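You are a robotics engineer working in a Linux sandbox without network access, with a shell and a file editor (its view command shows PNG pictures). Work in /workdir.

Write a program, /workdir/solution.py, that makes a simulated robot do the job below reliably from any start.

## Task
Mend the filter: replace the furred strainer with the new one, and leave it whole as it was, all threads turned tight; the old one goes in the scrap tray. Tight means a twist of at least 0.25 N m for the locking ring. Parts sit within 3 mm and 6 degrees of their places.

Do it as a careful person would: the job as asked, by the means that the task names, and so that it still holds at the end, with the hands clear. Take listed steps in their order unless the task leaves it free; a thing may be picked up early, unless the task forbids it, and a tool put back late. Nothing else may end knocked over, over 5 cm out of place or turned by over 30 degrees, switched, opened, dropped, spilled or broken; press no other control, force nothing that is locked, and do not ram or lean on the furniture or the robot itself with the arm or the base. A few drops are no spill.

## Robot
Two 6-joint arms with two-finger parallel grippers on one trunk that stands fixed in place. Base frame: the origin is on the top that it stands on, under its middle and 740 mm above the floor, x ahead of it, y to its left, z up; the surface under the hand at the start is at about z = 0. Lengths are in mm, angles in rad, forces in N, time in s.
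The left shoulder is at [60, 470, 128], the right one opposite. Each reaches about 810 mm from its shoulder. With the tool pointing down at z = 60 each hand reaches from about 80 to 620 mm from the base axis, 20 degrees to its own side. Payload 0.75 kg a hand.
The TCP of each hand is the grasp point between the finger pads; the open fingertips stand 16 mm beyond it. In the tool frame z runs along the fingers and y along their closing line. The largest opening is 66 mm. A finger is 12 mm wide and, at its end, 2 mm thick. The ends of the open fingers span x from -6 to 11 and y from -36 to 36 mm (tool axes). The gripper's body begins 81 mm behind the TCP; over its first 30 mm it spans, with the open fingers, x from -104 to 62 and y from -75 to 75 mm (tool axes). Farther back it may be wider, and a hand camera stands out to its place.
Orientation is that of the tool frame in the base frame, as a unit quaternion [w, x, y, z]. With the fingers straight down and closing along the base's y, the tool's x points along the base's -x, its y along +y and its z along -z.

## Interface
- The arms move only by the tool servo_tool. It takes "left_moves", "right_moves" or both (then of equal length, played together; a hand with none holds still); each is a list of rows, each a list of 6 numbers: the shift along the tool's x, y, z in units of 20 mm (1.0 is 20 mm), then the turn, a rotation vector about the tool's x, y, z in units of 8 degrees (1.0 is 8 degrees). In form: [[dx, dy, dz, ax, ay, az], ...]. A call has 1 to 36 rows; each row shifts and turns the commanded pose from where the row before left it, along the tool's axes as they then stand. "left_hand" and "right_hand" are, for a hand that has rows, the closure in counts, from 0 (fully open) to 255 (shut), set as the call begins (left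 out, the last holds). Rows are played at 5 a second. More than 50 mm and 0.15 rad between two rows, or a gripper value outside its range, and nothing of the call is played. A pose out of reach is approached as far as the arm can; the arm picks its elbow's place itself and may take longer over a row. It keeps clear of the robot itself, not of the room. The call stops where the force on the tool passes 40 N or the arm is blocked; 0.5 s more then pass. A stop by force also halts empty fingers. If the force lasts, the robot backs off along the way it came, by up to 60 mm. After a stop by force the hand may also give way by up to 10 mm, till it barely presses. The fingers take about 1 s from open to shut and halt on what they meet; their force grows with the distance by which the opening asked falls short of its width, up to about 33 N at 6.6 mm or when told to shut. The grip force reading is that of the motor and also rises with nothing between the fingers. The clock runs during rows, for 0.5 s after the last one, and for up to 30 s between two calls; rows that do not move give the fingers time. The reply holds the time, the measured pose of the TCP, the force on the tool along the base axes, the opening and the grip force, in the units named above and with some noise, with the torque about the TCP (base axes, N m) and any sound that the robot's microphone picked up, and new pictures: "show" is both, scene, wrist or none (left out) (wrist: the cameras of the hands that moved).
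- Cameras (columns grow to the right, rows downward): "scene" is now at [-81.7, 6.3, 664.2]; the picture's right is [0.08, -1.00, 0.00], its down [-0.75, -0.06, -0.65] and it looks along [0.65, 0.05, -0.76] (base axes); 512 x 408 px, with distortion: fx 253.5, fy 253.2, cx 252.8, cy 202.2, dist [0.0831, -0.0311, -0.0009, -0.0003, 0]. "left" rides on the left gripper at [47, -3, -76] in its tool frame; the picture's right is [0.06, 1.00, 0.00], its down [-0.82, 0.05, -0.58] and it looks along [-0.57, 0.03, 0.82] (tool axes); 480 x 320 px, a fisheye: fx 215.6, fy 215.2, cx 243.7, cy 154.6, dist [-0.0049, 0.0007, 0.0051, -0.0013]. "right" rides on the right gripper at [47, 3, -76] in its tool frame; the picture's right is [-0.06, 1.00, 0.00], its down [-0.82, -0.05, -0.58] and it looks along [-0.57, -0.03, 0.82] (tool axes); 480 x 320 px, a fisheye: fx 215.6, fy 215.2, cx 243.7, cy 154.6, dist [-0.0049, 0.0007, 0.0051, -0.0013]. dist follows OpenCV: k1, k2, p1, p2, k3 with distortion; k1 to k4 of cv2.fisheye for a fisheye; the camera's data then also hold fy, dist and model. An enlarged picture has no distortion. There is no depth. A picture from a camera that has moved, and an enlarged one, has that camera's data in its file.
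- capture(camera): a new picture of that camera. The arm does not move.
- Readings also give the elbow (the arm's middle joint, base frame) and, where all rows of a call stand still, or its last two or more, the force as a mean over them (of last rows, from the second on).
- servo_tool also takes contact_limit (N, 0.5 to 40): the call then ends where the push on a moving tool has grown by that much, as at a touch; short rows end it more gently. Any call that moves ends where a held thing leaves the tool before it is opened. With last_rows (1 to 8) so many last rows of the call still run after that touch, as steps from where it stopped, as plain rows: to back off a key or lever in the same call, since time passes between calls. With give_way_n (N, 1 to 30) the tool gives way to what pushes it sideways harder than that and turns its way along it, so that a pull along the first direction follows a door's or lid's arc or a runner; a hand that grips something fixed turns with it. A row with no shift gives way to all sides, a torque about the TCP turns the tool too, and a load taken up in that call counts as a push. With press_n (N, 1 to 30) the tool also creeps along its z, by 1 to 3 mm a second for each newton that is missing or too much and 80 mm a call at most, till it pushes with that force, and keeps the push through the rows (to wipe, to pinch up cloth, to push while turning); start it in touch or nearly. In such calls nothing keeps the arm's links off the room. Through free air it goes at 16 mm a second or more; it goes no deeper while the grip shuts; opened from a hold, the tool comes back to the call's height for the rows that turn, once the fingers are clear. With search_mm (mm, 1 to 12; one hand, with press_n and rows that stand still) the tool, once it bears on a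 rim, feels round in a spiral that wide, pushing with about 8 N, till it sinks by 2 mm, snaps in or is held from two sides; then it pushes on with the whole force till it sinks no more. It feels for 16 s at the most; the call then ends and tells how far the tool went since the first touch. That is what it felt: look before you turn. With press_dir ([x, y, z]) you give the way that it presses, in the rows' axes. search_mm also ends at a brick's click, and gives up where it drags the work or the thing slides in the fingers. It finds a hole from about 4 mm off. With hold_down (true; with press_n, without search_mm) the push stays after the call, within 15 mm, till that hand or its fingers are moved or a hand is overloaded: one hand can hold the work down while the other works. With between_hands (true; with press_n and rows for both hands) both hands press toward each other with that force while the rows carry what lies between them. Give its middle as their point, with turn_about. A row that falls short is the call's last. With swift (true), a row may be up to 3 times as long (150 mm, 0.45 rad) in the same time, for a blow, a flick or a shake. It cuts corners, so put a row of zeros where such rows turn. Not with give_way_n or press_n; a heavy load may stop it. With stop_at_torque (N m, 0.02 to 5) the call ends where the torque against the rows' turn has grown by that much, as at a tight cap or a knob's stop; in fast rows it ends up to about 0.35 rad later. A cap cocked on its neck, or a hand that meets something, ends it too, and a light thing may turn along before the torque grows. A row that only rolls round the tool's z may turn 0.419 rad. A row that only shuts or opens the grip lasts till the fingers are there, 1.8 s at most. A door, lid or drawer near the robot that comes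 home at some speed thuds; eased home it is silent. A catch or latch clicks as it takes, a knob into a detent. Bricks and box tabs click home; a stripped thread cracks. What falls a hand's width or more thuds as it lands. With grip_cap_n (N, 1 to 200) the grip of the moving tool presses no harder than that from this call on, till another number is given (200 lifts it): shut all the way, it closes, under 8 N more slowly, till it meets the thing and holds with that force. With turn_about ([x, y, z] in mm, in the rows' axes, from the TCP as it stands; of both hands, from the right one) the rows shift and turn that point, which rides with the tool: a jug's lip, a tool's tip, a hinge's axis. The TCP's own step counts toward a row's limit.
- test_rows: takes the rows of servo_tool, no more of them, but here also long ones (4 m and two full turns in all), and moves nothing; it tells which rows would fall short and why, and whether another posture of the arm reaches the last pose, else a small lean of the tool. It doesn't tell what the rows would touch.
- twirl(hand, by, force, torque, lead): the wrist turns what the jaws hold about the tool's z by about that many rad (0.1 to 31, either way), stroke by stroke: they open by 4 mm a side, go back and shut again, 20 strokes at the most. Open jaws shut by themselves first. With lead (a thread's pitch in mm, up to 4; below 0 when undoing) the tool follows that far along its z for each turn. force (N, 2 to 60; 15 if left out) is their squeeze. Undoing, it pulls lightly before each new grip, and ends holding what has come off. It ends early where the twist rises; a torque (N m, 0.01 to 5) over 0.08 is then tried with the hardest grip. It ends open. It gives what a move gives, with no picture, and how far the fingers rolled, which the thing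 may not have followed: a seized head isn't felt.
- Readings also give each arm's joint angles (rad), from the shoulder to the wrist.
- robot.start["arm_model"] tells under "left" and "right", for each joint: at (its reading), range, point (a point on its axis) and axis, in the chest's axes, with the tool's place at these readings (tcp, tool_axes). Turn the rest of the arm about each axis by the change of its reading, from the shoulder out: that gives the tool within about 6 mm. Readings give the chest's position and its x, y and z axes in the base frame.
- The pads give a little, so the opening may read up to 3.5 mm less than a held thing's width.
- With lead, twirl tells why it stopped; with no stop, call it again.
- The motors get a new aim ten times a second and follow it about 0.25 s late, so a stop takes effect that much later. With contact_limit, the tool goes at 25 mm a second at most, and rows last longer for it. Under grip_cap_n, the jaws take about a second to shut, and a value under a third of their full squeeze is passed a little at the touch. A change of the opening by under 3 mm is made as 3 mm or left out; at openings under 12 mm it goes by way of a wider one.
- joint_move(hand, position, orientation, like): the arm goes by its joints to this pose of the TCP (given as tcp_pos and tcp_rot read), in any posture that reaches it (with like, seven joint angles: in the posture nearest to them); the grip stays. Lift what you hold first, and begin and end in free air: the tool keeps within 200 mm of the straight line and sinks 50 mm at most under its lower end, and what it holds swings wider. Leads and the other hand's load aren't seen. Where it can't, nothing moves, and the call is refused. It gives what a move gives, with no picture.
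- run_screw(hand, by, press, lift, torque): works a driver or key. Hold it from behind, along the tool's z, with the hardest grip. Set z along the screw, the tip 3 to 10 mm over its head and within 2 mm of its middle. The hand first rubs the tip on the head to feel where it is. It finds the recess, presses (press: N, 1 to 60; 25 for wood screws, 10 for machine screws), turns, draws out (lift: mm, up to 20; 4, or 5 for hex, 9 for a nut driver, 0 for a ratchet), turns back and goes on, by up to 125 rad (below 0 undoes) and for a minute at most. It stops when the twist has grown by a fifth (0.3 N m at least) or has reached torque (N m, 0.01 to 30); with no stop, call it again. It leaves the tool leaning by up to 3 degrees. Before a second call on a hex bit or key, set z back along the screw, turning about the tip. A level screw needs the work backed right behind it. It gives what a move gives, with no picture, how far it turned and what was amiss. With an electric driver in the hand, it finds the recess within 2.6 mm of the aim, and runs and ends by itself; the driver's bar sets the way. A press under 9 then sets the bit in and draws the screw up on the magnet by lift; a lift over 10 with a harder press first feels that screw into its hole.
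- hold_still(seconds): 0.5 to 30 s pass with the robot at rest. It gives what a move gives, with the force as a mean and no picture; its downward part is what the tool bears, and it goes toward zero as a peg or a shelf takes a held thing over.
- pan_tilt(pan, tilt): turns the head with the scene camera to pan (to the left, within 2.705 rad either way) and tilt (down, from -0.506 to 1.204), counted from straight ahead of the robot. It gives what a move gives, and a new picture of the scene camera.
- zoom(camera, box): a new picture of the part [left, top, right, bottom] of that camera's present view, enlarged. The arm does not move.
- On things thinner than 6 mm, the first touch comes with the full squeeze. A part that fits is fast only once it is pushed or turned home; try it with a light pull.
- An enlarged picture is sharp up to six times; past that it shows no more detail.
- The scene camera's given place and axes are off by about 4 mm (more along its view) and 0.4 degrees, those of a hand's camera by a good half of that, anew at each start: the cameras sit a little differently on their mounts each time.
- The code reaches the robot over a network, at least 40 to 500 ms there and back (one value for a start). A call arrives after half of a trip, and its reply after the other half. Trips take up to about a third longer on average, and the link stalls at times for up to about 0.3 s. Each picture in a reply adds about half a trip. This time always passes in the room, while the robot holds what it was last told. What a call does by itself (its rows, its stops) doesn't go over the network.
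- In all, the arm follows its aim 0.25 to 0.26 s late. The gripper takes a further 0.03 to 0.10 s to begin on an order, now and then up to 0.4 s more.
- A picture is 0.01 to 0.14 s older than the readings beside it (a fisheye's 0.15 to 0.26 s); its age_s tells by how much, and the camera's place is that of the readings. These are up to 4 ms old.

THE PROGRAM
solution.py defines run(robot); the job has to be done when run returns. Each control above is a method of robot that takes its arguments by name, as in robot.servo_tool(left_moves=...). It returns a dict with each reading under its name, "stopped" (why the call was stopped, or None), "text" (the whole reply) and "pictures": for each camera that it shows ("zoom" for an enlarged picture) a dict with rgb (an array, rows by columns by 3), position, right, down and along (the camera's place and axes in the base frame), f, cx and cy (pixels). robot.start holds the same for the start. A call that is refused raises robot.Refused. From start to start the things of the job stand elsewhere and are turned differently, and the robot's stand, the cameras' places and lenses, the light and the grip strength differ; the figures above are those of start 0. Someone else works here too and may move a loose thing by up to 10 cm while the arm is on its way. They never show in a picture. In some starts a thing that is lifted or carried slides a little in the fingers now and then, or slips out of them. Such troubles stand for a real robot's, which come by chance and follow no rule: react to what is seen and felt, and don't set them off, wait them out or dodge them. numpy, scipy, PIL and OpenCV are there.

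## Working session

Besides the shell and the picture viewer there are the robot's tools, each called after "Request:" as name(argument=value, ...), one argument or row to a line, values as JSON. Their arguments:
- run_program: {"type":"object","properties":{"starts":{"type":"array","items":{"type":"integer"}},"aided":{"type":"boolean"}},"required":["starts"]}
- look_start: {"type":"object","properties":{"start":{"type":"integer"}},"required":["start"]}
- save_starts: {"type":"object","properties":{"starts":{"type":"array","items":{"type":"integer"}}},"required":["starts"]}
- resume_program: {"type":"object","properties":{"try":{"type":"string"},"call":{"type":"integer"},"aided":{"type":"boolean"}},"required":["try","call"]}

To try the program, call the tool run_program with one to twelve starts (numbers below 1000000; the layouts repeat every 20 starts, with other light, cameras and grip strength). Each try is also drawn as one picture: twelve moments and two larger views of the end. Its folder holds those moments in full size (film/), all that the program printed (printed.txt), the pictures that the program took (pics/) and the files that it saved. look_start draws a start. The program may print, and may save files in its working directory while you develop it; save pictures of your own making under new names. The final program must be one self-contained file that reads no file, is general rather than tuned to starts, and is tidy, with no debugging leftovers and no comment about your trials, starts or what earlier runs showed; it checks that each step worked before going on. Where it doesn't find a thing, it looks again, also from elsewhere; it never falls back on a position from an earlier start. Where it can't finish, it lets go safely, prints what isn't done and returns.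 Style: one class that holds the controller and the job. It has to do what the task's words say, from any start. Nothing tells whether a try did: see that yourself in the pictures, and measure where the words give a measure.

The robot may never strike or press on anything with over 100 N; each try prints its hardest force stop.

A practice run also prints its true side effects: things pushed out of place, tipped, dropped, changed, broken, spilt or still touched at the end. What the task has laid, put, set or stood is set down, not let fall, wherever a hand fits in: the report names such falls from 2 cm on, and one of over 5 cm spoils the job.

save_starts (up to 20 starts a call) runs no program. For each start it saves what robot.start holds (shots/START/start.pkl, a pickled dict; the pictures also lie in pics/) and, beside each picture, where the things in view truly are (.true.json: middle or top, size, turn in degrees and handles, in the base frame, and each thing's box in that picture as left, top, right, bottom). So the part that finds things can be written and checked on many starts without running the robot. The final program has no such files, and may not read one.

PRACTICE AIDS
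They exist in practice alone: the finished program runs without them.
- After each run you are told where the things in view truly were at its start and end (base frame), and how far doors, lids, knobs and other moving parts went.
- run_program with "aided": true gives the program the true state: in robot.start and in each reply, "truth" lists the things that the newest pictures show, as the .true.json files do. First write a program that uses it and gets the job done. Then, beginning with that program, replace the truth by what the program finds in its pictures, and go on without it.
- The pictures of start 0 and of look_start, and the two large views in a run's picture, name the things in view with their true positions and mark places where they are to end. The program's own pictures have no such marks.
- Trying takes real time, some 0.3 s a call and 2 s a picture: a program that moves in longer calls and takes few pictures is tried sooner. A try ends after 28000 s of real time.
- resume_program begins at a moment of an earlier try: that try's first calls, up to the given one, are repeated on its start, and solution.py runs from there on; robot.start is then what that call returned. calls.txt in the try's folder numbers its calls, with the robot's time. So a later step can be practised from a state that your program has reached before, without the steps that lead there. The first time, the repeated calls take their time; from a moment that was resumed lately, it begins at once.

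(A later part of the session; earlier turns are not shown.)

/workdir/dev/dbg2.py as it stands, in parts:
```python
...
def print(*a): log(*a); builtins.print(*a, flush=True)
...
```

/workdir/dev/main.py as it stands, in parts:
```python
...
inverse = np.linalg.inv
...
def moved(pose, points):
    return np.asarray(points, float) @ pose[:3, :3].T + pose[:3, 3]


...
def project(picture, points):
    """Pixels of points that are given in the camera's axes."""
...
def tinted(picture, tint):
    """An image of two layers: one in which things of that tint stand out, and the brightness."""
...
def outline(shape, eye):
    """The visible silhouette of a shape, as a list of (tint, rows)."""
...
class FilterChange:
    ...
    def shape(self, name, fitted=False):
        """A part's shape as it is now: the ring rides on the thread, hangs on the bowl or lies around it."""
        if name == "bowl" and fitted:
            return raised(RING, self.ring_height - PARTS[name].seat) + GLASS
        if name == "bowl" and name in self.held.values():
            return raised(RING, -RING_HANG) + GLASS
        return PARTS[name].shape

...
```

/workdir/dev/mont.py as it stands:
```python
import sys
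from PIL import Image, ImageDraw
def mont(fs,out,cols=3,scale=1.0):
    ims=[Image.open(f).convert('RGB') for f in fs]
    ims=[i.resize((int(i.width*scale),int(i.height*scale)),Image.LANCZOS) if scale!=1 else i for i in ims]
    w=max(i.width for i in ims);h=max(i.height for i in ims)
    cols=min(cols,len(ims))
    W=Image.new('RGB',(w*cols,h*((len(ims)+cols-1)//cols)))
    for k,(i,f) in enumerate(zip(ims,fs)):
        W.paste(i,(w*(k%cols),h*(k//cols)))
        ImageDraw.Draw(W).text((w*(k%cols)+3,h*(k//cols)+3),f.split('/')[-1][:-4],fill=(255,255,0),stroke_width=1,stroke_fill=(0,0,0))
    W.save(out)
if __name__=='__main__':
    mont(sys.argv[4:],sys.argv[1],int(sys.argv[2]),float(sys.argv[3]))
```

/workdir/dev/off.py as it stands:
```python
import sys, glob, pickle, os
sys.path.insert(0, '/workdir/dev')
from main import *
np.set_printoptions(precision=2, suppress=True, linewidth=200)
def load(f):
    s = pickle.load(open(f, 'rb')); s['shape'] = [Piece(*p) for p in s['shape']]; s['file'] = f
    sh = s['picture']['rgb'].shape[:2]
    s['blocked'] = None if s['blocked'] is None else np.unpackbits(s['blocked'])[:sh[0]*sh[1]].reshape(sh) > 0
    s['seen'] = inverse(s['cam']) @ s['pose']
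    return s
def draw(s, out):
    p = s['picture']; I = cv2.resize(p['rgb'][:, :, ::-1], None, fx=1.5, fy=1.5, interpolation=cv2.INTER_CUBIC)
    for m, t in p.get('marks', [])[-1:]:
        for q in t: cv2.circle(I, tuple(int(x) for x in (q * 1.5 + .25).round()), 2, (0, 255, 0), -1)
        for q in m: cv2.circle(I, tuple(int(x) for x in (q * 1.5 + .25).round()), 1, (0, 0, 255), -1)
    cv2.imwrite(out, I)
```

Request:
run_program(
  starts=[62,63,64,65,66,67,68,69,70,71,72,73],
)

```text
start 62: the program ran to its end; ended at 715 s after 558 calls; force stops 0; side effects: none; picture: runs/041_start62/film.png
truly, at the start (base frame, mm): inlet filter head middle [298.0, 3.0, 36.0], turned -53.0 degrees; new strainer middle [231.0, 206.0, 43.0], turned -85.0 degrees; centring cap middle [298.0, 3.0, 136.0], turned -53.0 degrees; filter bowl middle [298.0, 3.0, 103.0], turned -53.0 degrees; locking ring middle [298.0, 3.0, 54.0], turned -53.0 degrees; furred strainer middle [298.0, 3.0, 97.0], turned -53.0 degrees; scrap top [276.0, -231.0, 4.0], turned -61.0 degrees; scrap tray middle [276.0, -231.0, 13.0], turned -61.0 degrees; filter leaflet middle [555.0, -10.0, 133.0], turned -90.0 degrees; cartridge tray middle [286.0, 267.0, 7.0], turned -85.0 degrees
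truly, at the end (base frame, mm): inlet filter head middle [292.0, 14.0, 36.0], turned -52.0 degrees; new strainer middle [141.0, 33.0, 15.0], turned -161.0 degrees; centring cap middle [114.0, 147.0, 8.0], turned -93.0 degrees; filter bowl middle [167.0, -30.0, 49.0], turned -115.0 degrees; locking ring middle [166.0, -30.0, 10.0], turned 18.0 degrees; furred strainer middle [288.0, -232.0, 43.0], turned -71.0 degrees; scrap top [276.0, -231.0, 4.0], turned -61.0 degrees; cartridge tray middle [286.0, 267.0, 7.0], turned -85.0 degrees; scrap tray middle [276.0, -231.0, 13.0], turned -61.0 degrees
[248] load new strainer moved [ 1.71  0.62 18.79 -0.9  -2.71  0.22] hold [ 0.32  0.44 71.  ]
Trouble: the new strainer is not seated.
Trouble: the new strainer is not where it was.
Trouble: the new strainer is not where it was.
Trouble: the new strainer is not where it was.
Trouble: the new strainer is not where it was.
Trouble: the new strainer is not where it was.
Trouble: the new strainer is not where it was.
Trouble: the new strainer is not to be seen.
Trouble: the new strainer is not where it was.
Trouble: the new strainer is not where it was.
Not done: fit the new strainer, fit the cap, fit the bowl, tighten the ring.

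start 63: the program ran to its end; ended at 930 s after 574 calls; force stops 1, the hardest at 40 N; side effects: none; picture: runs/041_start63/film.png
truly, at the start (base frame, mm): inlet filter head middle [401.0, 53.0, 36.0], turned -124.0 degrees; new strainer middle [271.0, 253.0, 43.0], turned -83.0 degrees; centring cap middle [401.0, 53.0, 136.0], turned -124.0 degrees; filter bowl middle [401.0, 53.0, 103.0], turned -124.0 degrees; locking ring middle [401.0, 53.0, 54.0], turned -124.0 degrees; furred strainer middle [401.0, 53.0, 97.0], turned -124.0 degrees; scrap top [333.0, -219.0, 4.0], turned -84.0 degrees; scrap tray middle [333.0, -219.0, 13.0], turned -84.0 degrees; cartridge tray middle [324.0, 315.0, 7.0], turned -83.0 degrees; filter leaflet middle [611.0, 28.0, 133.0], turned -90.0 degrees
truly, at the end (base frame, mm): inlet filter head middle [389.0, 70.0, 36.0], turned -128.0 degrees; new strainer middle [389.0, 70.0, 97.0], turned -93.0 degrees; centring cap middle [389.0, 69.0, 136.0], turned -128.0 degrees; filter bowl middle [389.0, 70.0, 103.0], turned -108.0 degrees; locking ring middle [389.0, 70.0, 54.0], turned -91.0 degrees; furred strainer middle [333.0, -213.0, 43.0], turned -143.0 degrees; scrap top [333.0, -219.0, 4.0], turned -84.0 degrees; cartridge tray middle [324.0, 315.0, 7.0], turned -83.0 degrees; scrap tray middle [333.0, -219.0, 13.0], turned -84.0 degrees
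[113] STOPPED servo_tool stopped in row 1 (left hand): the force on the tool passed its limit at 40 N (the readings are from after the stop); the commanded pose is now the measured one
[113] TEXT servo_tool ['stopped in row 1 (left hand): the force on the tool passed its limit at 40 N (the readings are from after the stop); the commanded pose is now the m
Trouble: stopped in row 1 (left hand): the force on the tool passed its limit at 40 N (the readings are from after the stop); the commanded pose is now the measured one.
last twists [0.17 0.38 0.52 0.62] excess [0.42 0.52]
The filter is mended.

start 64: the program ran to its end; ended at 887 s after 540 calls; force stops 0; side effects: none; picture: runs/041_start64/film.png
truly, at the start (base frame, mm): inlet filter head middle [317.0, 53.0, 36.0], turned -57.0 degrees; new strainer middle [227.0, 275.0, 43.0], turned -102.0 degrees; centring cap middle [317.0, 53.0, 136.0], turned -57.0 degrees; filter bowl middle [317.0, 53.0, 103.0], turned -57.0 degrees; locking ring middle [317.0, 53.0, 54.0], turned -57.0 degrees; furred strainer middle [317.0, 53.0, 97.0], turned -57.0 degrees; scrap top [292.0, -218.0, 4.0], turned -84.0 degrees; scrap tray middle [292.0, -218.0, 13.0], turned -84.0 degrees; cartridge tray middle [297.0, 316.0, 7.0], turned -102.0 degrees; filter leaflet middle [555.0, 40.0, 133.0], turned -90.0 degrees
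truly, at the end (base frame, mm): inlet filter head middle [308.0, 67.0, 36.0], turned -57.0 degrees; new strainer middle [308.0, 67.0, 97.0], turned -112.0 degrees; centring cap middle [308.0, 67.0, 136.0], turned -58.0 degrees; filter bowl middle [308.0, 67.0, 103.0], turned -73.0 degrees; locking ring middle [308.0, 67.0, 54.0], turned -71.0 degrees; furred strainer middle [294.0, -225.0, 43.0], turned -75.0 degrees; scrap top [292.0, -218.0, 4.0], turned -84.0 degrees; cartridge tray middle [297.0, 316.0, 7.0], turned -102.0 degrees; scrap tray middle [292.0, -218.0, 13.0], turned -84.0 degrees
last twists [0.12 0.11 0.46 0.54] excess [0.36 0.44]
The filter is mended.

start 65: the program ran to its end; ended at 775 s after 522 calls; force stops 0; side effects: none; picture: runs/041_start65/film.png
truly, at the start (base frame, mm): inlet filter head middle [246.0, -78.0, 36.0], turned -86.0 degrees; new strainer middle [270.0, 146.0, 43.0], turned -83.0 degrees; centring cap middle [246.0, -78.0, 136.0], turned -86.0 degrees; filter bowl middle [246.0, -78.0, 103.0], turned -86.0 degrees; locking ring middle [246.0, -78.0, 54.0], turned -86.0 degrees; furred strainer middle [246.0, -78.0, 97.0], turned -86.0 degrees; scrap top [326.0, -252.0, 4.0], turned -93.0 degrees; scrap tray middle [326.0, -252.0, 13.0], turned -93.0 degrees; cartridge tray middle [323.0, 207.0, 7.0], turned -83.0 degrees; filter leaflet middle [604.0, -8.0, 133.0], turned -91.0 degrees
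truly, at the end (base frame, mm): inlet filter head middle [238.0, -93.0, 36.0], turned -88.0 degrees; new strainer middle [238.0, -92.0, 97.0], turned -97.0 degrees; centring cap middle [239.0, -92.0, 136.0], turned -81.0 degrees; filter bowl middle [238.0, -92.0, 103.0], turned -18.0 degrees; locking ring middle [238.0, -93.0, 54.0], turned -5.0 degrees; furred strainer middle [333.0, -258.0, 43.0], turned -115.0 degrees; scrap top [326.0, -252.0, 4.0], turned -93.0 degrees; scrap tray middle [326.0, -252.0, 13.0], turned -93.0 degrees; cartridge tray middle [323.0, 207.0, 7.0], turned -83.0 degrees
[134] load bowl moved [ 4.2   0.11  9.57  0.03 -0.36 -0.01] hold [ 0.34 -0.15 68.05]
last twists [0.13 0.38 0.52 0.5 ] excess [0.42 0.4 ]
The filter is mended.

start 66: the program ran to its end; ended at 673 s after 502 calls; force stops 0; side effects: none; picture: runs/041_start66/film.png
truly, at the start (base frame, mm): inlet filter head middle [272.0, -14.0, 36.0], turned -104.0 degrees; new strainer middle [252.0, 274.0, 43.0], turned -99.0 degrees; centring cap middle [272.0, -14.0, 136.0], turned -104.0 degrees; filter bowl middle [272.0, -14.0, 103.0], turned -104.0 degrees; locking ring middle [272.0, -14.0, 54.0], turned -104.0 degrees; furred strainer middle [272.0, -14.0, 97.0], turned -104.0 degrees; scrap top [337.0, -236.0, 4.0], turned -90.0 degrees; scrap tray middle [337.0, -236.0, 13.0], turned -90.0 degrees; cartridge tray middle [320.0, 319.0, 7.0], turned -99.0 degrees; filter leaflet middle [610.0, 48.0, 133.0], turned -90.0 degrees
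truly, at the end (base frame, mm): inlet filter head middle [267.0, -21.0, 36.0], turned -105.0 degrees; new strainer middle [267.0, -22.0, 97.0], turned -116.0 degrees; centring cap middle [268.0, -22.0, 136.0], turned -62.0 degrees; filter bowl middle [267.0, -21.0, 103.0], turned -66.0 degrees; locking ring middle [267.0, -21.0, 54.0], turned -61.0 degrees; furred strainer middle [352.0, -239.0, 43.0], turned -89.0 degrees; scrap top [337.0, -236.0, 4.0], turned -90.0 degrees; cartridge tray middle [320.0, 319.0, 7.0], turned -99.0 degrees; scrap tray middle [337.0, -236.0, 13.0], turned -90.0 degrees
last twists [0.33 0.2  0.65 0.85] excess [0.55 0.74]
The filter is mended.

start 67: the program ran to its end; ended at 878 s after 511 calls; force stops 0; side effects: none; picture: runs/041_start67/film.png
truly, at the start (base frame, mm): inlet filter head middle [294.0, -57.0, 36.0], turned -60.0 degrees; new strainer middle [252.0, 110.0, 43.0], turned -89.0 degrees; centring cap middle [294.0, -57.0, 136.0], turned -60.0 degrees; filter bowl middle [294.0, -57.0, 103.0], turned -60.0 degrees; locking ring middle [294.0, -57.0, 54.0], turned -60.0 degrees; furred strainer middle [294.0, -57.0, 97.0], turned -60.0 degrees; scrap top [383.0, -345.0, 4.0], turned -116.0 degrees; cartridge tray middle [311.0, 165.0, 7.0], turned -89.0 degrees; scrap tray middle [383.0, -345.0, 13.0], turned -116.0 degrees; filter leaflet middle [605.0, -60.0, 133.0], turned -90.0 degrees
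truly, at the end (base frame, mm): inlet filter head middle [288.0, -66.0, 36.0], turned -61.0 degrees; new strainer middle [288.0, -66.0, 97.0], turned -95.0 degrees; centring cap middle [288.0, -65.0, 136.0], turned -62.0 degrees; filter bowl middle [289.0, -65.0, 103.0], turned -19.0 degrees; locking ring middle [288.0, -66.0, 55.0], turned -19.0 degrees; furred strainer middle [380.0, -352.0, 43.0], turned -100.0 degrees; scrap top [383.0, -345.0, 4.0], turned -116.0 degrees; scrap tray middle [383.0, -345.0, 13.0], turned -116.0 degrees; cartridge tray middle [311.0, 165.0, 7.0], turned -89.0 degrees
last twists [0.07 0.16 0.54 0.64] excess [0.44 0.54]
The filter is mended.

start 68: the program ran to its end; ended at 865 s after 570 calls; force stops 0; side effects: none; picture: runs/041_start68/film.png
truly, at the start (base frame, mm): inlet filter head middle [157.0, -46.0, 36.0], turned -63.0 degrees; new strainer middle [190.0, 232.0, 43.0], turned -103.0 degrees; centring cap middle [157.0, -46.0, 136.0], turned -63.0 degrees; filter bowl middle [157.0, -46.0, 103.0], turned -63.0 degrees; locking ring middle [157.0, -46.0, 54.0], turned -63.0 degrees; furred strainer middle [157.0, -46.0, 97.0], turned -63.0 degrees; scrap top [326.0, -255.0, 4.0], turned -85.0 degrees; scrap tray middle [326.0, -255.0, 13.0], turned -85.0 degrees; filter leaflet middle [556.0, -6.0, 133.0], turned -89.0 degrees; cartridge tray middle [261.0, 272.0, 7.0], turned -103.0 degrees
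truly, at the end (base frame, mm): inlet filter head middle [152.0, -66.0, 36.0], turned -67.0 degrees; new strainer middle [152.0, -66.0, 97.0], turned -121.0 degrees; centring cap middle [152.0, -66.0, 136.0], turned -60.0 degrees; filter bowl middle [152.0, -66.0, 103.0], turned -68.0 degrees; locking ring middle [152.0, -66.0, 55.0], turned -47.0 degrees; furred strainer middle [338.0, -255.0, 43.0], turned -102.0 degrees; scrap top [326.0, -255.0, 4.0], turned -85.0 degrees; scrap tray middle [326.0, -255.0, 13.0], turned -85.0 degrees; cartridge tray middle [261.0, 272.0, 7.0], turned -103.0 degrees
last twists [0.13 0.42 0.5  0.6 ] excess [0.42 0.52]
The filter is mended.

start 69: the program ran to its end; ended at 931 s after 574 calls; force stops 0; side effects: none; picture: runs/041_start69/film.png
truly, at the start (base frame, mm): inlet filter head middle [195.0, 42.0, 36.0], turned -48.0 degrees; new strainer middle [301.0, 267.0, 43.0], turned -91.0 degrees; centring cap middle [195.0, 42.0, 136.0], turned -48.0 degrees; filter bowl middle [195.0, 42.0, 103.0], turned -48.0 degrees; locking ring middle [195.0, 42.0, 54.0], turned -48.0 degrees; furred strainer middle [195.0, 42.0, 97.0], turned -48.0 degrees; scrap top [349.0, -160.0, 4.0], turned -79.0 degrees; scrap tray middle [349.0, -160.0, 13.0], turned -79.0 degrees; cartridge tray middle [361.0, 322.0, 7.0], turned -91.0 degrees; filter leaflet middle [605.0, 90.0, 133.0], turned -90.0 degrees
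truly, at the end (base frame, mm): inlet filter head middle [196.0, 60.0, 36.0], turned -45.0 degrees; new strainer middle [197.0, 60.0, 97.0], turned -122.0 degrees; centring cap middle [197.0, 60.0, 136.0], turned -45.0 degrees; filter bowl middle [196.0, 59.0, 103.0], turned -46.0 degrees; locking ring middle [196.0, 60.0, 54.0], turned -95.0 degrees; furred strainer middle [353.0, -152.0, 43.0], turned -75.0 degrees; scrap top [349.0, -160.0, 4.0], turned -79.0 degrees; cartridge tray middle [361.0, 322.0, 7.0], turned -91.0 degrees; scrap tray middle [349.0, -160.0, 13.0], turned -79.0 degrees
[249] load new strainer moved [ 0.76 -1.37 22.93  0.88 -5.64 -0.29] hold [ 1.51  0.2  68.39]
[251] load new strainer moved [  2.45   1.26 -19.94  -0.76   8.23   0.28] hold [ 0.9  -0.08 50.05]
last twists [0.07 0.3  0.47 0.51] excess [0.37 0.41]
The filter is mended.

start 70: the program ran to its end; ended at 915 s after 530 calls; force stops 0; side effects: none; picture: runs/041_start70/film.png
truly, at the start (base frame, mm): inlet filter head middle [235.0, -56.0, 36.0], turned -91.0 degrees; new strainer middle [202.0, 255.0, 43.0], turned -116.0 degrees; centring cap middle [235.0, -56.0, 136.0], turned -91.0 degrees; filter bowl middle [235.0, -56.0, 103.0], turned -91.0 degrees; locking ring middle [235.0, -56.0, 54.0], turned -91.0 degrees; furred strainer middle [235.0, -56.0, 97.0], turned -91.0 degrees; scrap top [288.0, -253.0, 4.0], turned -107.0 degrees; scrap tray middle [288.0, -253.0, 13.0], turned -107.0 degrees; filter leaflet middle [555.0, -10.0, 133.0], turned -90.0 degrees; cartridge tray middle [280.0, 278.0, 7.0], turned -116.0 degrees
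truly, at the end (base frame, mm): inlet filter head middle [223.0, -78.0, 36.0], turned -92.0 degrees; new strainer middle [223.0, -78.0, 97.0], turned -131.0 degrees; centring cap middle [223.0, -77.0, 136.0], turned -88.0 degrees; filter bowl middle [223.0, -78.0, 103.0], turned -97.0 degrees; locking ring middle [223.0, -78.0, 54.0], turned -65.0 degrees; furred strainer middle [299.0, -251.0, 43.0], turned -116.0 degrees; scrap top [288.0, -253.0, 4.0], turned -107.0 degrees; cartridge tray middle [280.0, 278.0, 7.0], turned -116.0 degrees; scrap tray middle [288.0, -253.0, 13.0], turned -107.0 degrees
last twists [0.29 0.14 0.52 0.65] excess [0.42 0.55]
The filter is mended.

start 71: the program ran to its end; ended at 676 s after 525 calls; force stops 0; side effects: none; picture: runs/041_start71/film.png
truly, at the start (base frame, mm): inlet filter head middle [345.0, 63.0, 36.0], turned -6.0 degrees; new strainer middle [256.0, 295.0, 43.0], turned -95.0 degrees; centring cap middle [345.0, 63.0, 136.0], turned -6.0 degrees; filter bowl middle [345.0, 63.0, 103.0], turned -6.0 degrees; locking ring middle [345.0, 63.0, 54.0], turned -6.0 degrees; furred strainer middle [345.0, 63.0, 97.0], turned -6.0 degrees; scrap top [320.0, -181.0, 4.0], turned -60.0 degrees; scrap tray middle [320.0, -181.0, 13.0], turned -60.0 degrees; cartridge tray middle [321.0, 345.0, 7.0], turned -95.0 degrees; filter leaflet middle [606.0, 107.0, 133.0], turned -91.0 degrees
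truly, at the end (base frame, mm): inlet filter head middle [334.0, 81.0, 36.0], turned -8.0 degrees; new strainer middle [334.0, 81.0, 97.0], turned -108.0 degrees; centring cap middle [334.0, 81.0, 136.0], turned -7.0 degrees; filter bowl middle [335.0, 81.0, 103.0], turned 33.0 degrees; locking ring middle [334.0, 81.0, 55.0], turned -8.0 degrees; furred strainer middle [325.0, -180.0, 43.0], turned -23.0 degrees; scrap top [320.0, -181.0, 4.0], turned -60.0 degrees; cartridge tray middle [321.0, 345.0, 7.0], turned -95.0 degrees; scrap tray middle [320.0, -181.0, 13.0], turned -60.0 degrees
last twists [0.06 0.23 0.51 0.71] excess [0.41 0.61]
The filter is mended.

start 72: the program ran to its end; ended at 727 s after 565 calls; force stops 0; side effects: none; picture: runs/041_start72/film.png
truly, at the start (base frame, mm): inlet filter head middle [208.0, -27.0, 36.0], turned -45.0 degrees; new strainer middle [230.0, 222.0, 43.0], turned -90.0 degrees; centring cap middle [208.0, -27.0, 136.0], turned -45.0 degrees; filter bowl middle [208.0, -27.0, 103.0], turned -45.0 degrees; locking ring middle [208.0, -27.0, 54.0], turned -45.0 degrees; furred strainer middle [208.0, -27.0, 97.0], turned -45.0 degrees; scrap top [320.0, -288.0, 4.0], turned -118.0 degrees; scrap tray middle [320.0, -288.0, 13.0], turned -118.0 degrees; filter leaflet middle [555.0, -15.0, 133.0], turned -89.0 degrees; cartridge tray middle [290.0, 277.0, 7.0], turned -90.0 degrees
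truly, at the end (base frame, mm): inlet filter head middle [199.0, -52.0, 36.0], turned -49.0 degrees; new strainer middle [199.0, -52.0, 97.0], turned -112.0 degrees; centring cap middle [199.0, -51.0, 136.0], turned -40.0 degrees; filter bowl middle [200.0, -51.0, 103.0], turned -35.0 degrees; locking ring middle [199.0, -52.0, 54.0], turned -106.0 degrees; furred strainer middle [324.0, -297.0, 43.0], turned -75.0 degrees; scrap top [320.0, -288.0, 4.0], turned -118.0 degrees; scrap tray middle [320.0, -288.0, 13.0], turned -118.0 degrees; cartridge tray middle [290.0, 277.0, 7.0], turned -90.0 degrees
last twists [0.17 0.38 0.48 0.54] excess [0.37 0.44]
The filter is mended.

start 73: the program ran to its end; ended at 735 s after 524 calls; force stops 0; side effects: none; picture: runs/041_start73/film.png
truly, at the start (base frame, mm): inlet filter head middle [299.0, 115.0, 36.0], turned -49.0 degrees; new strainer middle [276.0, 304.0, 43.0], turned -78.0 degrees; centring cap middle [299.0, 115.0, 136.0], turned -49.0 degrees; filter bowl middle [299.0, 115.0, 103.0], turned -49.0 degrees; locking ring middle [299.0, 115.0, 54.0], turned -49.0 degrees; furred strainer middle [299.0, 115.0, 97.0], turned -49.0 degrees; scrap top [319.0, -147.0, 4.0], turned -95.0 degrees; cartridge tray middle [323.0, 371.0, 7.0], turned -78.0 degrees; filter leaflet middle [605.0, 90.0, 133.0], turned -90.0 degrees
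truly, at the end (base frame, mm): inlet filter head middle [292.0, 131.0, 36.0], turned -49.0 degrees; new strainer middle [292.0, 130.0, 97.0], turned -97.0 degrees; centring cap middle [292.0, 130.0, 136.0], turned -47.0 degrees; filter bowl middle [292.0, 130.0, 103.0], turned -48.0 degrees; locking ring middle [292.0, 131.0, 55.0], turned 12.0 degrees; furred strainer middle [320.0, -142.0, 43.0], turned -66.0 degrees; scrap top [319.0, -147.0, 4.0], turned -95.0 degrees; cartridge tray middle [323.0, 371.0, 7.0], turned -78.0 degrees; scrap tray middle [319.0, -147.0, 13.0], turned -95.0 degrees
last twists [0.37 0.34 0.52 0.68] excess [0.41 0.57]
The filter is mended.
```

```bash
cd /workdir
awk '/CHECKPOINT.*install new/{f=1} f{print; n++} n>95{exit}' runs/041_start62/log.txt | cut -c1-200
```

```text
CHECKPOINT c5 call 226 clock 357.7 real 1058 ===== install new strainer
[229] sight left white [-3.02 -9.99  0.58 -0.03 -0.2   0.  ] [0.4  0.55 1.18 0.48 0.39 0.06] 0.92 n 2 dbg/229_55.jpg
      part new strainer [236.49 199.96   2.58] tilt [-0.2   0.03]
[231] sight left white [-1.36  3.13  1.29 -0.11 -0.09 -0.  ] [0.38 0.47 0.8  0.45 0.38 0.06] 0.85 n 1 dbg/231_56.jpg
      part new strainer [235.13 203.09   3.87] tilt [-0.09  0.11]
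[233] sight left white [-0.48 -0.18  0.53  0.14  0.11  0.  ] [0.23 0.3  0.55 0.45 0.34 0.06] 0.94 n 1 dbg/233_57.jpg
      part new strainer [234.65 202.91   4.41] tilt [ 0.11 -0.14]
[234] settle 1 [-0.15  0.63 -1.35] 
[235] take new strainer 28.8 [-0.9  2.5 -0.4] 
[236] lift 4 [-0.5   0.25  2.93] [ 2.  -3.9 -1.8] 
[237] lift 10 [0.91 1.25 9.9 ] [-0.8  0.  -3. ] 
[238] lift 16 [ 1.08  1.13 16.27] [ 0.8  0.5 -3.2] 
[239] lift 23 [ 0.16  1.09 22.69] [-1.   0.9 -3.4] 
[241] sight left white [ 3.64  0.32 -0.23  0.22 -4.1  -0.  ] [0.45 0.33 0.79 0.48 1.15 0.06] 0.89 n 15 dbg/241_58.jpg
      part new strainer [238.16 201.08 119.28] tilt [-2.42  3.06]
      hold [ 1.23 -0.12 52.05]
[243] sight left white [ 4.79 -0.56  6.25 -0.34 -3.38  0.  ] [0.53 0.28 0.93 0.58 1.26 0.06] 0.83 n 15 dbg/243_59.jpg
      part new strainer [271.23  83.62 117.26] tilt [ 1.03 -0.83]
      hold [-0.48  0.24 53.65]
[245] sight left white [ 4.32 -0.49 -0.53 -0.46 -4.   -0.  ] [0.45 0.3  0.8  0.5  1.21 0.06] 0.71 n 15 dbg/245_60.jpg
      part new strainer [295.06  12.35 121.73] tilt [-0.58  0.64]
      hold [ 0.49  0.06 52.41]
[247] sight left blue [ 0.46  0.04  0.18 -0.04  0.01  0.1 ] [0.21 0.09 0.33 0.1  0.11 0.17] 0.99 n 1 dbg/247_61.jpg
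[247]   surprise 0.48 
      head [294.92  12.47] yaw 128.3 err off [ -2.3    6.57 -11.66  -3.32   2.06  21.64]
[248] sight left white [-8.54  0.13 -2.56  0.46  7.54 -0.  ] [0.34 0.29 1.33 0.51 1.03 0.06] 0.64 n 15 dbg/248_62.jpg
      part new strainer [296.08   7.78  73.98] tilt [-1.91  2.15]
      hold [ 0.32  0.44 71.  ]
[248] load new strainer moved [ 1.71  0.62 18.79 -0.9  -2.71  0.22] hold [ 0.32  0.44 71.  ]
[250] settle 1 [ 0.71 -0.55  0.87] 
[251] lower 73.63 [-0.64  0.09 -5.8 ] [ 3.  -6.8 -1.4] 
[252] lower 71.13 [ 0.1  -0.22 -0.1 ] [ 3.6 -5.9  0.6] 
[253] lower 68.63 [0.68 0.5  0.61] [-0.1 -0.3  1.6] 
[254] lower 66.13 [ 0.89  0.82 -0.2 ] [0.6 0.6 2.1] 
[255] lower 63.63 [-0.4 -0.3  0.1] [ 0.8 -0.5  2.9] 
[256] lower 61.13 [-0.17 -0.77  0.58] [ 0.8 -1.4  1.8] 
[257] lower 58.63 [ 0.13  0.75 -0.62] [-0.5 -1.6  2.3] 
[258] lower 56.13 [ 0.08  0.84 -0.32] [0.1 0.3 1.5] 
[259] lower 53.63 [-0.16 -0.03 -0.12] [ 1.3 -1.   2.4] 
[260] lower 51.13 [-0.22 -0.74  0.67] [ 0.1 -2.4  5. ] 
[264] sight left blue [-0.22  0.04 -0.31 -0.02  0.02 -0.02] [0.23 0.1  0.36 0.12 0.12 0.16] 0.64 n 1 dbg/264_63.jpg
[264]   surprise 0.21 
[265] sight left blue [ 0.49  0.06 -1.19  0.02  0.06  0.01] [0.11 0.11 0.37 0.2  0.19 0.16] 0.7 n 2 dbg/265_64.jpg
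[265]   surprise 0.3 
      head [294.16  13.69] yaw 128.3 err off [ -2.3    4.09 -11.87  -3.44   5.87  21.62]
[266] sight left white [-0.03  0.06 -0.11  0.33 -0.12 -0.  ] [0.34 0.53 2.27 1.49 1.25 0.06] 0.39 n 1 dbg/266_65.jpg
      part new strainer [294.13  13.75  57.89] tilt [-0.12 -0.33]
Trouble: the new strainer is not seated.
CHECKPOINT c6 call 266 clock 400.8 real 1156 ===== stock
[275] sight scene blue [-2.9   3.37 -2.36 -0.1   0.06  2.26] [0.36 0.54 1.07 0.25 0.27 0.15] 1.0 n 1 dbg/275_66.jpg
      part filter [298.98  15.67  -2.36] tilt [-0.12 -0.01]
[276] sight scene white [ 0.56  0.26 -5.   -0.09  0.13  0.  ] [0.64 0.79 1.6  1.65 1.59 0.06] 0.32 n 1 dbg/276_67.jpg
      part new strainer [298.32  15.94  50.64] tilt [-0.27  0.04]
[277] sight scene rust [0. 0. 0. 0. 0. 0.] [1.   1.   4.   1.71 1.71 0.06] 0.0 n 0 dbg/277_68.jpg
      part old strainer [298.86  15.66  55.64] tilt [-0.12 -0.01]
[278] sight scene white [ 0.48  0.31 -5.03 -0.12  0.07  0.  ] [0.65 0.79 1.6  1.66 1.62 0.06] 0.32 n 1 dbg/278_69.jpg
      part new strainer [298.33  15.84  50.6 ] tilt [-0.25 -0.03]
[280] sight scene red [-6.45 -4.4  -9.03  0.09  0.12  4.4 ] [0.6  0.39 1.   0.28 0.24 0.17] 0.99 n 1 dbg/280_70.jpg
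      part scrap tray [ 286.69 -234.04   -9.03] tilt [0.03 0.15]
[282] sight scene rust [-4.42  1.51 -0.17  0.1  -0.    1.67] [1.84 1.12 3.03 0.26 0.31 7.78] 1.0 n 1 dbg/282_71.jpg
      part old strainer [ 295.58 -232.49   -0.17] tilt [ 0.  -0.1]
[284] sight scene white [-7.96  1.69  0.03  0.07  0.   -0.03] [ 1.6   0.48  3.75  0.38  0.4  11.39] 0.25 n 1 dbg/284_72.jpg
[285] sight scene white [-0.67 -0.26 -0.02  0.04 -0.1  -0.  ] [ 1.11  2.77  3.74  0.39  0.31 11.4 ] 0.31 n 1 dbg/285_73.jpg
[286] sight scene white [ 0.62 -1.77  0.38  0.01  0.01 -0.72] [ 2.03  1.26  3.59  0.38  0.39 11.07] 0.12 n 1 dbg/286_74.jpg
[289] sight left white [ 0.83  0.77 -1.01 -0.02  0.03  8.22] [1.63 2.36 3.   0.36 0.31 3.9 ] 0.7 n 1 dbg/289_75.jpg
      part new strainer [296.83  74.77  -1.01] tilt [0.03 0.02]
[292] sight scene blue [-1.51 -1.57  0.31 -0.01 -0.01 -0.  ] [ 0.88  0.64  2.73  0.39  0.39 11.4 ] 1.0 n 1 dbg/292_76.jpg
      part cap [118.49 148.43   0.31] tilt [-0.01  0.01]
[294] sight scene dark [-0.72 -2.16 -0.86 -0.12 -0.13  1.04] [1.49 0.24 3.59 0.17 0.25 3.34] 0.82 n 1 dbg/294_77.jpg
      part bowl [171.28 -28.16  -0.86] tilt [-0.13  0.12]
STOCK [] {'scrap tray': array([ 286.69, -234.04,    4.  ]), 'old strainer': array([ 295.58, -232.49,    2.  ]), 'new strainer': array([296.83,  74.77,   2.  ]), 'cap': array([118.49, 148.43,   2.  ]),
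CHECKPOINT c7 call 294 clock 427.6 real 1206 ===== install new strainer
[296] sight left white [-5.83  3.16  1.16  0.1  -0.09 -0.  ] [0.63 0.76 1.97 0.51 0.5  0.06] 0.4 n 2 dbg/296_78.jpg
Trouble: the new strainer is not where it was.
CHECKPOINT c8 call 296 clock 434.0 real 1212 ===== stock
[305] sight scene blue [-2.86  3.42 -2.28 -0.1   0.06  2.26] [0.36 0.54 1.06 0.25 0.27 0.15] 1.0 n 1 dbg/305_79.jpg
      part filter [298.92  15.67  -2.28] tilt [-0.11 -0.01]
[306] sight scene rust [0. 0. 0. 0. 0. 0.] [1.   1.   4.   1.71 1.71 0.06] 0.0 n 0 dbg/306_80.jpg
      part old strainer [298.81  15.66  55.72] tilt [-0.11 -0.01]
[307] sight scene white [ 0.51  0.3  -5.02 -0.1   0.11  0.  ] [0.64 0.79 1.6  1.65 1.59 0.06] 0.32 n 1 dbg/307_81.jpg
      part new strainer [298.27  15.87  50.69] tilt [-0.26  0.01]
[309] sight scene red [-6.48 -4.41 -9.07  0.09  0.12  4.4 ] [0.59 0.39 1.   0.28 0.24 0.16] 0.99 n 1 dbg/309_82.jpg
      part scrap tray [ 286.71 -234.06   -9.07] tilt [0.03 0.15]
[311] sight scene rust [-4.42  1.51 -0.16  0.11 -0.    1.62] [1.83 1.11 3.02 0.26 0.32 7.9 ] 1.0 n 1 dbg/311_83.jpg
      part old strainer [ 295.58 -232.49   -0.16] tilt [-0.   -0.11]
[313] sight scene white [-0.68 -0.24  0.04  0.04 -0.1  -0.  ] [ 1.14  2.92  3.91  0.39  0.32 11.4 ] 0.31 n 1 dbg/313_84.jpg
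[314] sight scene white [-8.56  1.73  0.07  0.07  0.   -0.  ] [ 2.09  0.51  3.81  0.38  0.4  11.4 ] 0.25 n 1 dbg/314_85.jpg
[315] sight scene white [ 0.88 -0.28 -0.56 -0.06 -0.01  4.38] [2.09 1.22 3.78 0.38 0.38 6.76] 0.14 n 1 dbg/315_86.jpg
[318] sight left white [ 0.57  0.48 -0.74  0.02 -0.01  7.65] [1.75 2.47 3.26 0.36 0.31 4.66] 0.64 n 1 dbg/318_87.jpg
      part new strainer [296.57  74.48  -0.74] tilt [-0.01 -0.02]
[321] sight scene blue [-1.52 -1.57  0.32 -0.01 -0.01 -0.  ] [ 0.88  0.64  2.73  0.39  0.39 11.4 ] 1.0 n 1 dbg/321_88.jpg
      part cap [118.48 148.43   0.32] tilt [-0.01  0.01]
[323] sight scene dark [-0.78 -2.18 -0.81 -0.13 -0.12 -0.86] [1.49 0.24 3.57 0.17 0.25 3.54] 0.84 n 1 dbg/323_89.jpg
      part bowl [171.22 -28.18  -0.81] tilt [-0.12  0.14]
STOCK [] {'scrap tray': array([ 286.71, -234.06,    4.  ]), 'old strainer': array([ 295.58, -232.49,    2.  ]), 'new strainer': array([296.57,  74.48,   2.  ]), 'cap': array([118.48, 148.43,   2.  ]),
CHECKPOINT c9 call 323 clock 459.0 real 1264 ===== install new strainer
```

```bash
cd /workdir && awk '/^\[9[0-9]\]/{f=1} f{print; n++} n>45{exit}' runs/041_start63/log.txt | cut -c1-200; sed -n 104,116p runs/041_start63/calls.txt
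```

```text
[92] sight left blue [ 0.   -0.01  0.05 -0.01 -0.03  0.08] [0.14 0.11 0.21 0.12 0.14 0.19] 0.97 n 1 dbg/092_19.jpg
[92]   surprise 0.05 
      head [403.59  55.47] yaw 56.2 err off [ -9.94   2.22 -10.05  30.3  -13.6   40.02]
[92] settle 0 [-0.08 -0.29  0.57] 
[94] stroke ring 50.2 p [-0.19  1.35 -1.08] F [-3.   6.8  0. ] tw -0.08 57.1
[98] sight left blue [ 0.37  0.36  0.12 -0.01 -0.05 -0.02] [0.15 0.11 0.22 0.12 0.14 0.19] 0.99 n 1 dbg/098_20.jpg
[98]   surprise 0.26 
      head [403.47  55.72] yaw 56.2 err off [ -9.85   2.77 -10.34  31.23 -13.81  39.97]
[99] settle 1 [ 0.48  0.2  -0.44] 
[101] rise 0.13 [ -2.1   1.3 -10.2] 
[102] stroke ring 50.7 p [-2.53  5.3  -0.7 ] F [-6.  10.7 -1.5] tw -0.11 56.5
[103] rise -0.32 [  1.5   1.6 -11.2] 
[107] sight left blue [ 2.8   3.67 -0.17  0.06 -0.05 -1.22] [0.2  0.17 0.27 0.13 0.15 0.33] 0.88 n 1 dbg/107_21.jpg
[107]   surprise 16.7 
      head [402.14  58.81] yaw 55.1 err off [ -8.52   3.45 -11.78  32.22 -15.5   41.3 ]
[108] settle 1 [ 0.91  0.63 -1.09] 
[110] rise -0.04 [  1.4  -3.5 -10.2] 
[111] stroke ring 51.0 p [-0.17  1.64  5.88] F [-3.7  6.2  1.1] tw -0.08 57.2
[112] rise 11.53 [-0.1 -0.5 -2. ] 
[113] STOPPED servo_tool stopped in row 1 (left hand): the force on the tool passed its limit at 40 N (the readings are from after the stop); the commanded pose is now the measured one
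[113] TEXT servo_tool ['stopped in row 1 (left hand): the force on the tool passed its limit at 40 N (the readings are from after the stop); the commanded pose is now the m
Trouble: stopped in row 1 (left hand): the force on the tool passed its limit at 40 N (the readings are from after the stop); the commanded pose is now the measured one.
CHECKPOINT c2 call 113 clock 248.4 real 743 ===== stock
[122] sight scene blue [-0.81 -2.33 -3.7   0.22 -0.08 -3.6 ] [0.59 0.69 1.22 0.28 0.23 0.19] 0.92 n 1 dbg/122_22.jpg
      part filter [391.52  68.06  -3.7 ] tilt [ 0.13 -0.19]
[124] sight scene red [-8.58 -3.61 -6.68  0.32  0.06  4.58] [0.34 0.61 0.93 0.27 0.25 0.16] 0.82 n 1 dbg/124_23.jpg
      part scrap tray [ 333.86 -218.47   -6.68] tilt [0.32 0.08]
[126] sight scene white [-5.14 -2.65 -0.26  0.09  0.14 -1.53] [1.66 1.2  2.93 0.27 0.31 8.77] 1.0 n 1 dbg/126_24.jpg
      part new strainer [266.86 259.35  -0.26] tilt [ 0.14 -0.09]
STOCK ['old strainer', 'cap', 'bowl'] {'scrap tray': array([ 333.86, -218.47,    4.  ]), 'new strainer': array([266.86, 259.35,   2.  ])} {'left': None, 'right': None}
CHECKPOINT c3 call 126 clock 262.8 real 781 ===== unscrew
[128] sight left blue [ -1.5  -11.93   0.06  -0.04   0.19  -0.33] [0.09 0.17 0.29 0.14 0.12 0.14] 0.96 n 1 dbg/128_25.jpg
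[128]   surprise 3.38 
      head [400.54  60.63] yaw 53.2 err off [ -8.89   3.59 -12.6   30.72 -13.19  38.66]
[131] sight left blue [ 0.7   0.17 -0.38  0.03 -0.05  0.15] [0.14 0.11 0.24 0.11 0.13 0.14] 0.96 n 1 dbg/131_26.jpg
[131]   surprise 0.53 
      head [400.38  60.68] yaw 53.2 err off [ -8.03   3.71 -13.76  31.59 -11.76  37.29]
[133] sight left blue [ 0.11  0.2  -0.06  0.    0.1  -0.25] [0.12 0.13 0.22 0.12 0.11 0.16] 0.92 n 1 dbg/133_27.jpg
[133]   surprise 1.49 
      head [400.83  60.48] yaw 53.1 err off [ -7.72   6.7  -18.55  30.62  -8.43  37.82]
[135] sight left blue [ 0.21 -0.47 -0.01 -0.04 -0.15 -0.04] [0.1  0.15 0.23 0.12 0.09 0.13] 0.99 n 1 dbg/135_28.jpg
[135]   surprise 1.12 
      head [400.69  60.53] yaw 53.2 err off [ -7.69   5.43 -16.68  32.07  -8.87  39.58]
[136] settle 1 [-0.1  -0.18 -1.43] 
[139] sight left blue [-0.7   0.14  0.48  0.06  0.02  0.05] [0.12 0.11 0.21 0.11 0.12 0.14] 0.97 n 1 dbg/139_29.jpg
[139]   surprise 0.93 
104 228.0 s servo_tool
105 229.3 s servo_tool
106 235.2 s servo_tool
107 235.6 s zoom
108 236.9 s servo_tool
109 238.7 s servo_tool
110 239.8 s servo_tool
111 245.8 s servo_tool
112 246.9 s servo_tool
113 248.4 s servo_tool
114 249.5 s servo_tool
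115 250.9 s servo_tool
116 258.2 s servo_tool
```

```bash
cd /workdir && python3 dev/mont.py /tmp/m.png 4 0.5 runs/041_start62/dbg/241_*.jpg runs/041_start62/dbg/243_*.jpg runs/041_start62/dbg/245_*.jpg runs/041_start62/dbg/248_*.jpg runs/041_start69/dbg/24[5-9]_*.jpg runs/041_start69/dbg/25[0-4]_*.jpg; grep -n -A2 "^\[2\(4[0-9]\|5[0-5]\)\] sight" runs/041_start69/log.txt | cut -c1-170; cat dev/t_load.py
```

```text
229:[247] sight left white [ 2.13  0.2   4.    0.12 -2.25 -0.  ] [0.53 0.29 0.92 0.56 1.25 0.06] 0.91 n 15 dbg/247_59.jpg
230-      part new strainer [306.05 263.65 123.31] tilt [-1.59  1.2 ]
231-      hold [ 1.04 -0.11 46.13]
232:[249] sight left white [ 9.28 -1.17  6.2  -0.8  -7.89  0.  ] [0.63 0.33 1.16 0.52 0.93 0.06] 0.63 n 14 dbg/249_60.jpg
233-      part new strainer [232.87 115.29  96.61] tilt [-1.86  4.88]
234-      hold [ 1.51  0.2  68.39]
--
236:[251] sight left white [0.14 0.09 0.09 0.01 0.35 0.  ] [0.33 0.25 0.62 0.49 1.16 0.06] 0.97 n 1 dbg/251_61.jpg
237-      part new strainer [195.98  59.53 138.69] tilt [ 1.62 -7.85]
238-      hold [ 0.9  -0.08 50.05]
--
240:[253] sight left blue [ 1.09  0.17  0.57 -0.06  0.06 -0.21] [0.19 0.1  0.31 0.1  0.11 0.17] 1.0 n 1 dbg/253_62.jpg
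241-[253]   surprise 2.24 
242-      head [196.03  54.81] yaw 133.8 err off [ 13.49   9.46 -11.02 -24.27 -12.65  90.26]
243:[254] sight left white [ 0.13  0.2   0.25  0.17 -0.1  -0.  ] [0.33 0.27 0.71 0.49 1.36 0.06] 0.69 n 15 dbg/254_63.jpg
244-      part new strainer [195.72  54.72  90.23] tilt [ 0.14 -0.39]
245-      hold [ 1.3  -0.04 49.88]
import sys, time; sys.path.insert(0,'/workdir/dev')
from off import *
class F(FilterChange):
    def __init__(s,d): s.d=d
    def camera(s,n): return s.d['cam']
    def enlarge(s,*a): return s.d['picture']
    def blocked(s,*a): return s.d['blocked']
    def debug_fit(s,*a): pass
rng=np.random.default_rng(0)
n=0; t0=time.time()
for f in sorted(glob.glob('runs/025_start*/sights/*.pkl')):
    d=load(f)
    if not d['k'].get('is_load'): continue
    tint=d['shape'][0].tint; top,grip={'dark':(98,65),'blue':(15,10)}.get(tint,(78,58))
    ref=nudged(d['pose'],d['result'][0])
    for trial in range(3):
        s=[0,rng.uniform(0,top-grip+3),rng.uniform(0,min(10,top-grip+3))][trial]; a=[0,0,rng.uniform(-.3,.3)][trial]
        hold=UP*grip
        g=d['pose']@frame(hold,turn([0,a,0]))@frame(-hold+UP*s); hold=hold-UP*s
        guesses=[g@frame(hold,turn([0,w,0]))@frame(-hold-UP*z) for w in (0,-.25,.25) for z in np.arange(0,max(top-grip,0)+6,8)]
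        lever=np.eye(6); lever[0,4],lever[1,3]=-hold[2],hold[2]
        r=F(d).sight(d['camera'],guesses,d['shape'],lever@variances(1.5,.5,3,.02,.06,1e-3)@lever.T,is_load=True)
        e=gap(ref,r.pose)*[1,1,1,57,57,57]; n+=1
        if np.linalg.norm(e[:3]*[1,1,.5])>1 or r.share<.65: print(f[5:],tint,'slide %.0f swing %.2f'%(s,a),e,'share %.2f/%.2f'%(r.share,d['result'][2]))
print(n,time.time()-t0)
```

View /tmp/m.png

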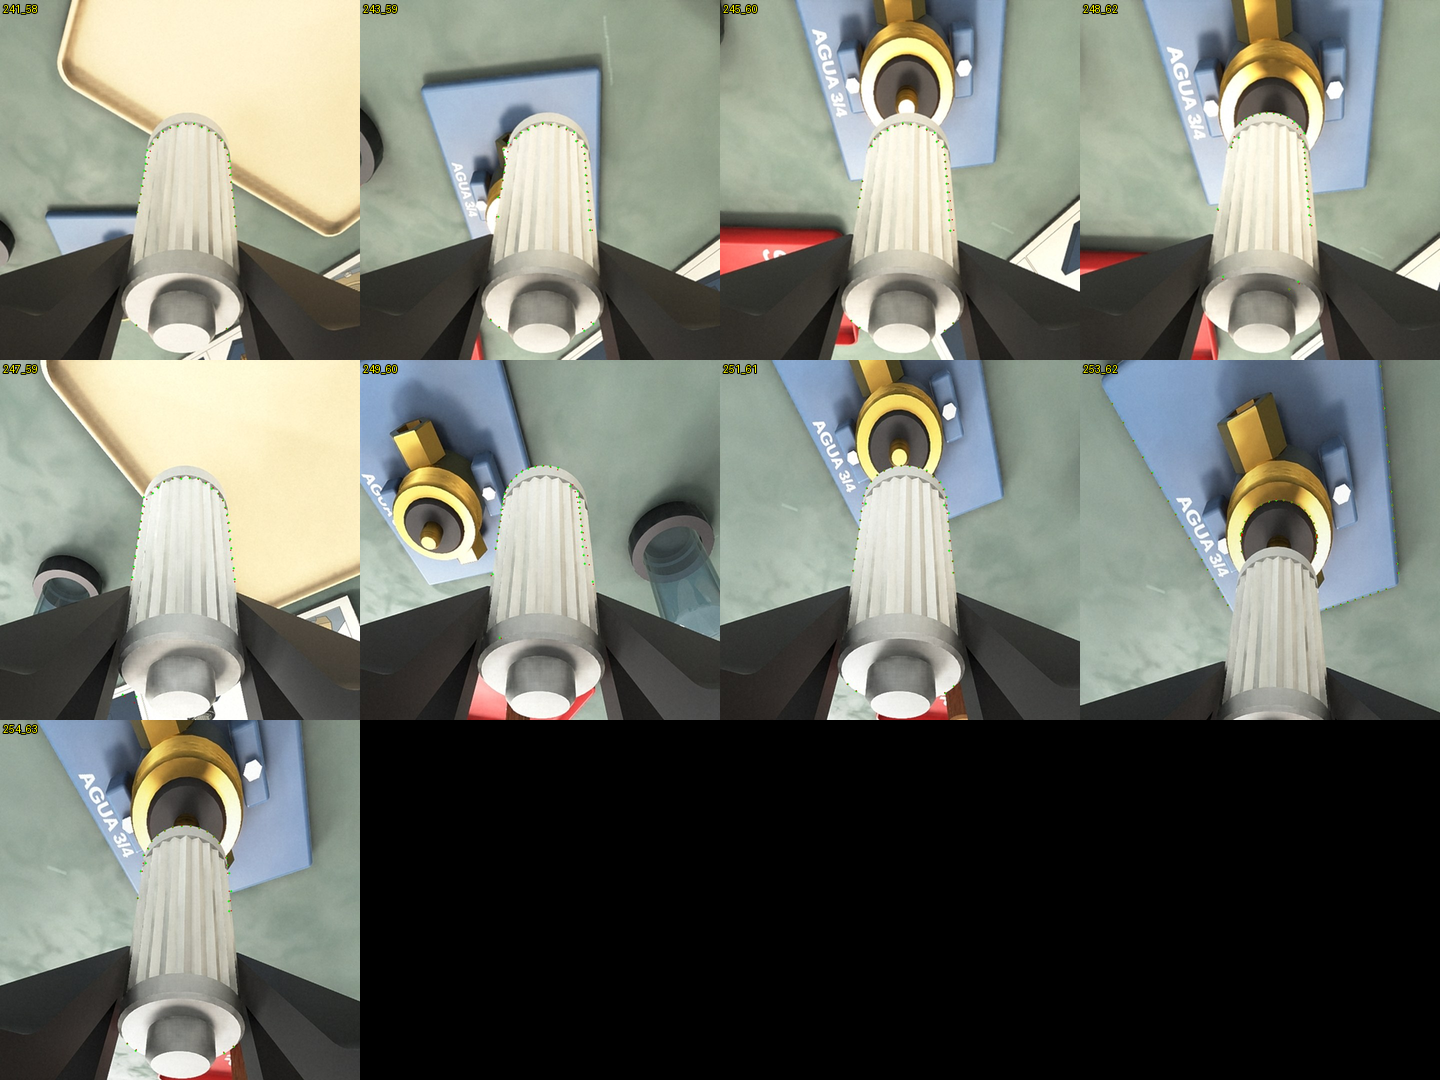

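```bash
cd /workdir && cat dev/off.py && cat > dev/t_show.py <<'EOF'
import sys; sys.path.insert(0,'/workdir/dev')
from off import *
ims=[]
for f in sys.argv[1:]:
    d=load(f); pic=d['picture']; S=1.5
    I=cv2.resize(pic['rgb'][:,:,::-1],None,fx=S,fy=S,interpolation=cv2.INTER_CUBIC).copy()
    B=cv2.resize(d['blocked'].astype(np.uint8),I.shape[1::-1],interpolation=0)>0; I[B]=I[B]*0.7+np.array([60,0,0])
    g=d['guesses'][0]
    for tint,rows in outline(d['shape'],moved(inverse(g),d['cam'][:3,3])):
        for q in project(pic,moved(inverse(d['cam'])@g,rows[:,0])): cv2.circle(I,tuple(int(x) for x in q*S),2,(0,0,255),-1)
    T=tinted(pic,d['shape'][0].tint)[...,0]; T=(T-T.min())/(T.max()-T.min())*255
    ims.append(np.hstack([I,cv2.cvtColor(cv2.resize(T.astype(np.uint8),I.shape[1::-1]),cv2.COLOR_GRAY2BGR)]))
    print(f,pic['rgb'].shape,pic['f'],moved(inverse(g),d['cam'][:3,3]))
w=max(i.shape[1] for i in ims)
cv2.imwrite('/tmp/m.png',np.vstack([np.pad(i,((0,0),(0,w-i.shape[1]),(0,0))) for i in ims]))
EOF
python3 dev/t_show.py runs/041_start62/sights/243.pkl runs/041_start62/sights/248.pkl
```

```text
import sys, glob, pickle, os
sys.path.insert(0, '/workdir/dev')
from main import *
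np.set_printoptions(precision=2, suppress=True, linewidth=200)
def load(f):
    s = pickle.load(open(f, 'rb')); s['shape'] = [Piece(*p) for p in s['shape']]; s['file'] = f
    sh = s['picture']['rgb'].shape[:2]
    s['blocked'] = None if s['blocked'] is None else np.unpackbits(s['blocked'])[:sh[0]*sh[1]].reshape(sh) > 0
    s['seen'] = inverse(s['cam']) @ s['pose']
    return s
def draw(s, out):
    p = s['picture']; I = cv2.resize(p['rgb'][:, :, ::-1], None, fx=1.5, fy=1.5, interpolation=cv2.INTER_CUBIC)
    for m, t in p.get('marks', [])[-1:]:
        for q in t: cv2.circle(I, tuple(int(x) for x in (q * 1.5 + .25).round()), 2, (0, 255, 0), -1)
        for q in m: cv2.circle(I, tuple(int(x) for x in (q * 1.5 + .25).round()), 1, (0, 0, 255), -1)
    cv2.imwrite(out, I)
runs/041_start62/sights/243.pkl (480, 480, 3) 454.8 [-71.34  -1.48 118.87]
runs/041_start62/sights/248.pkl (480, 480, 3) 454.8 [-71.34  -1.48 118.87]
```

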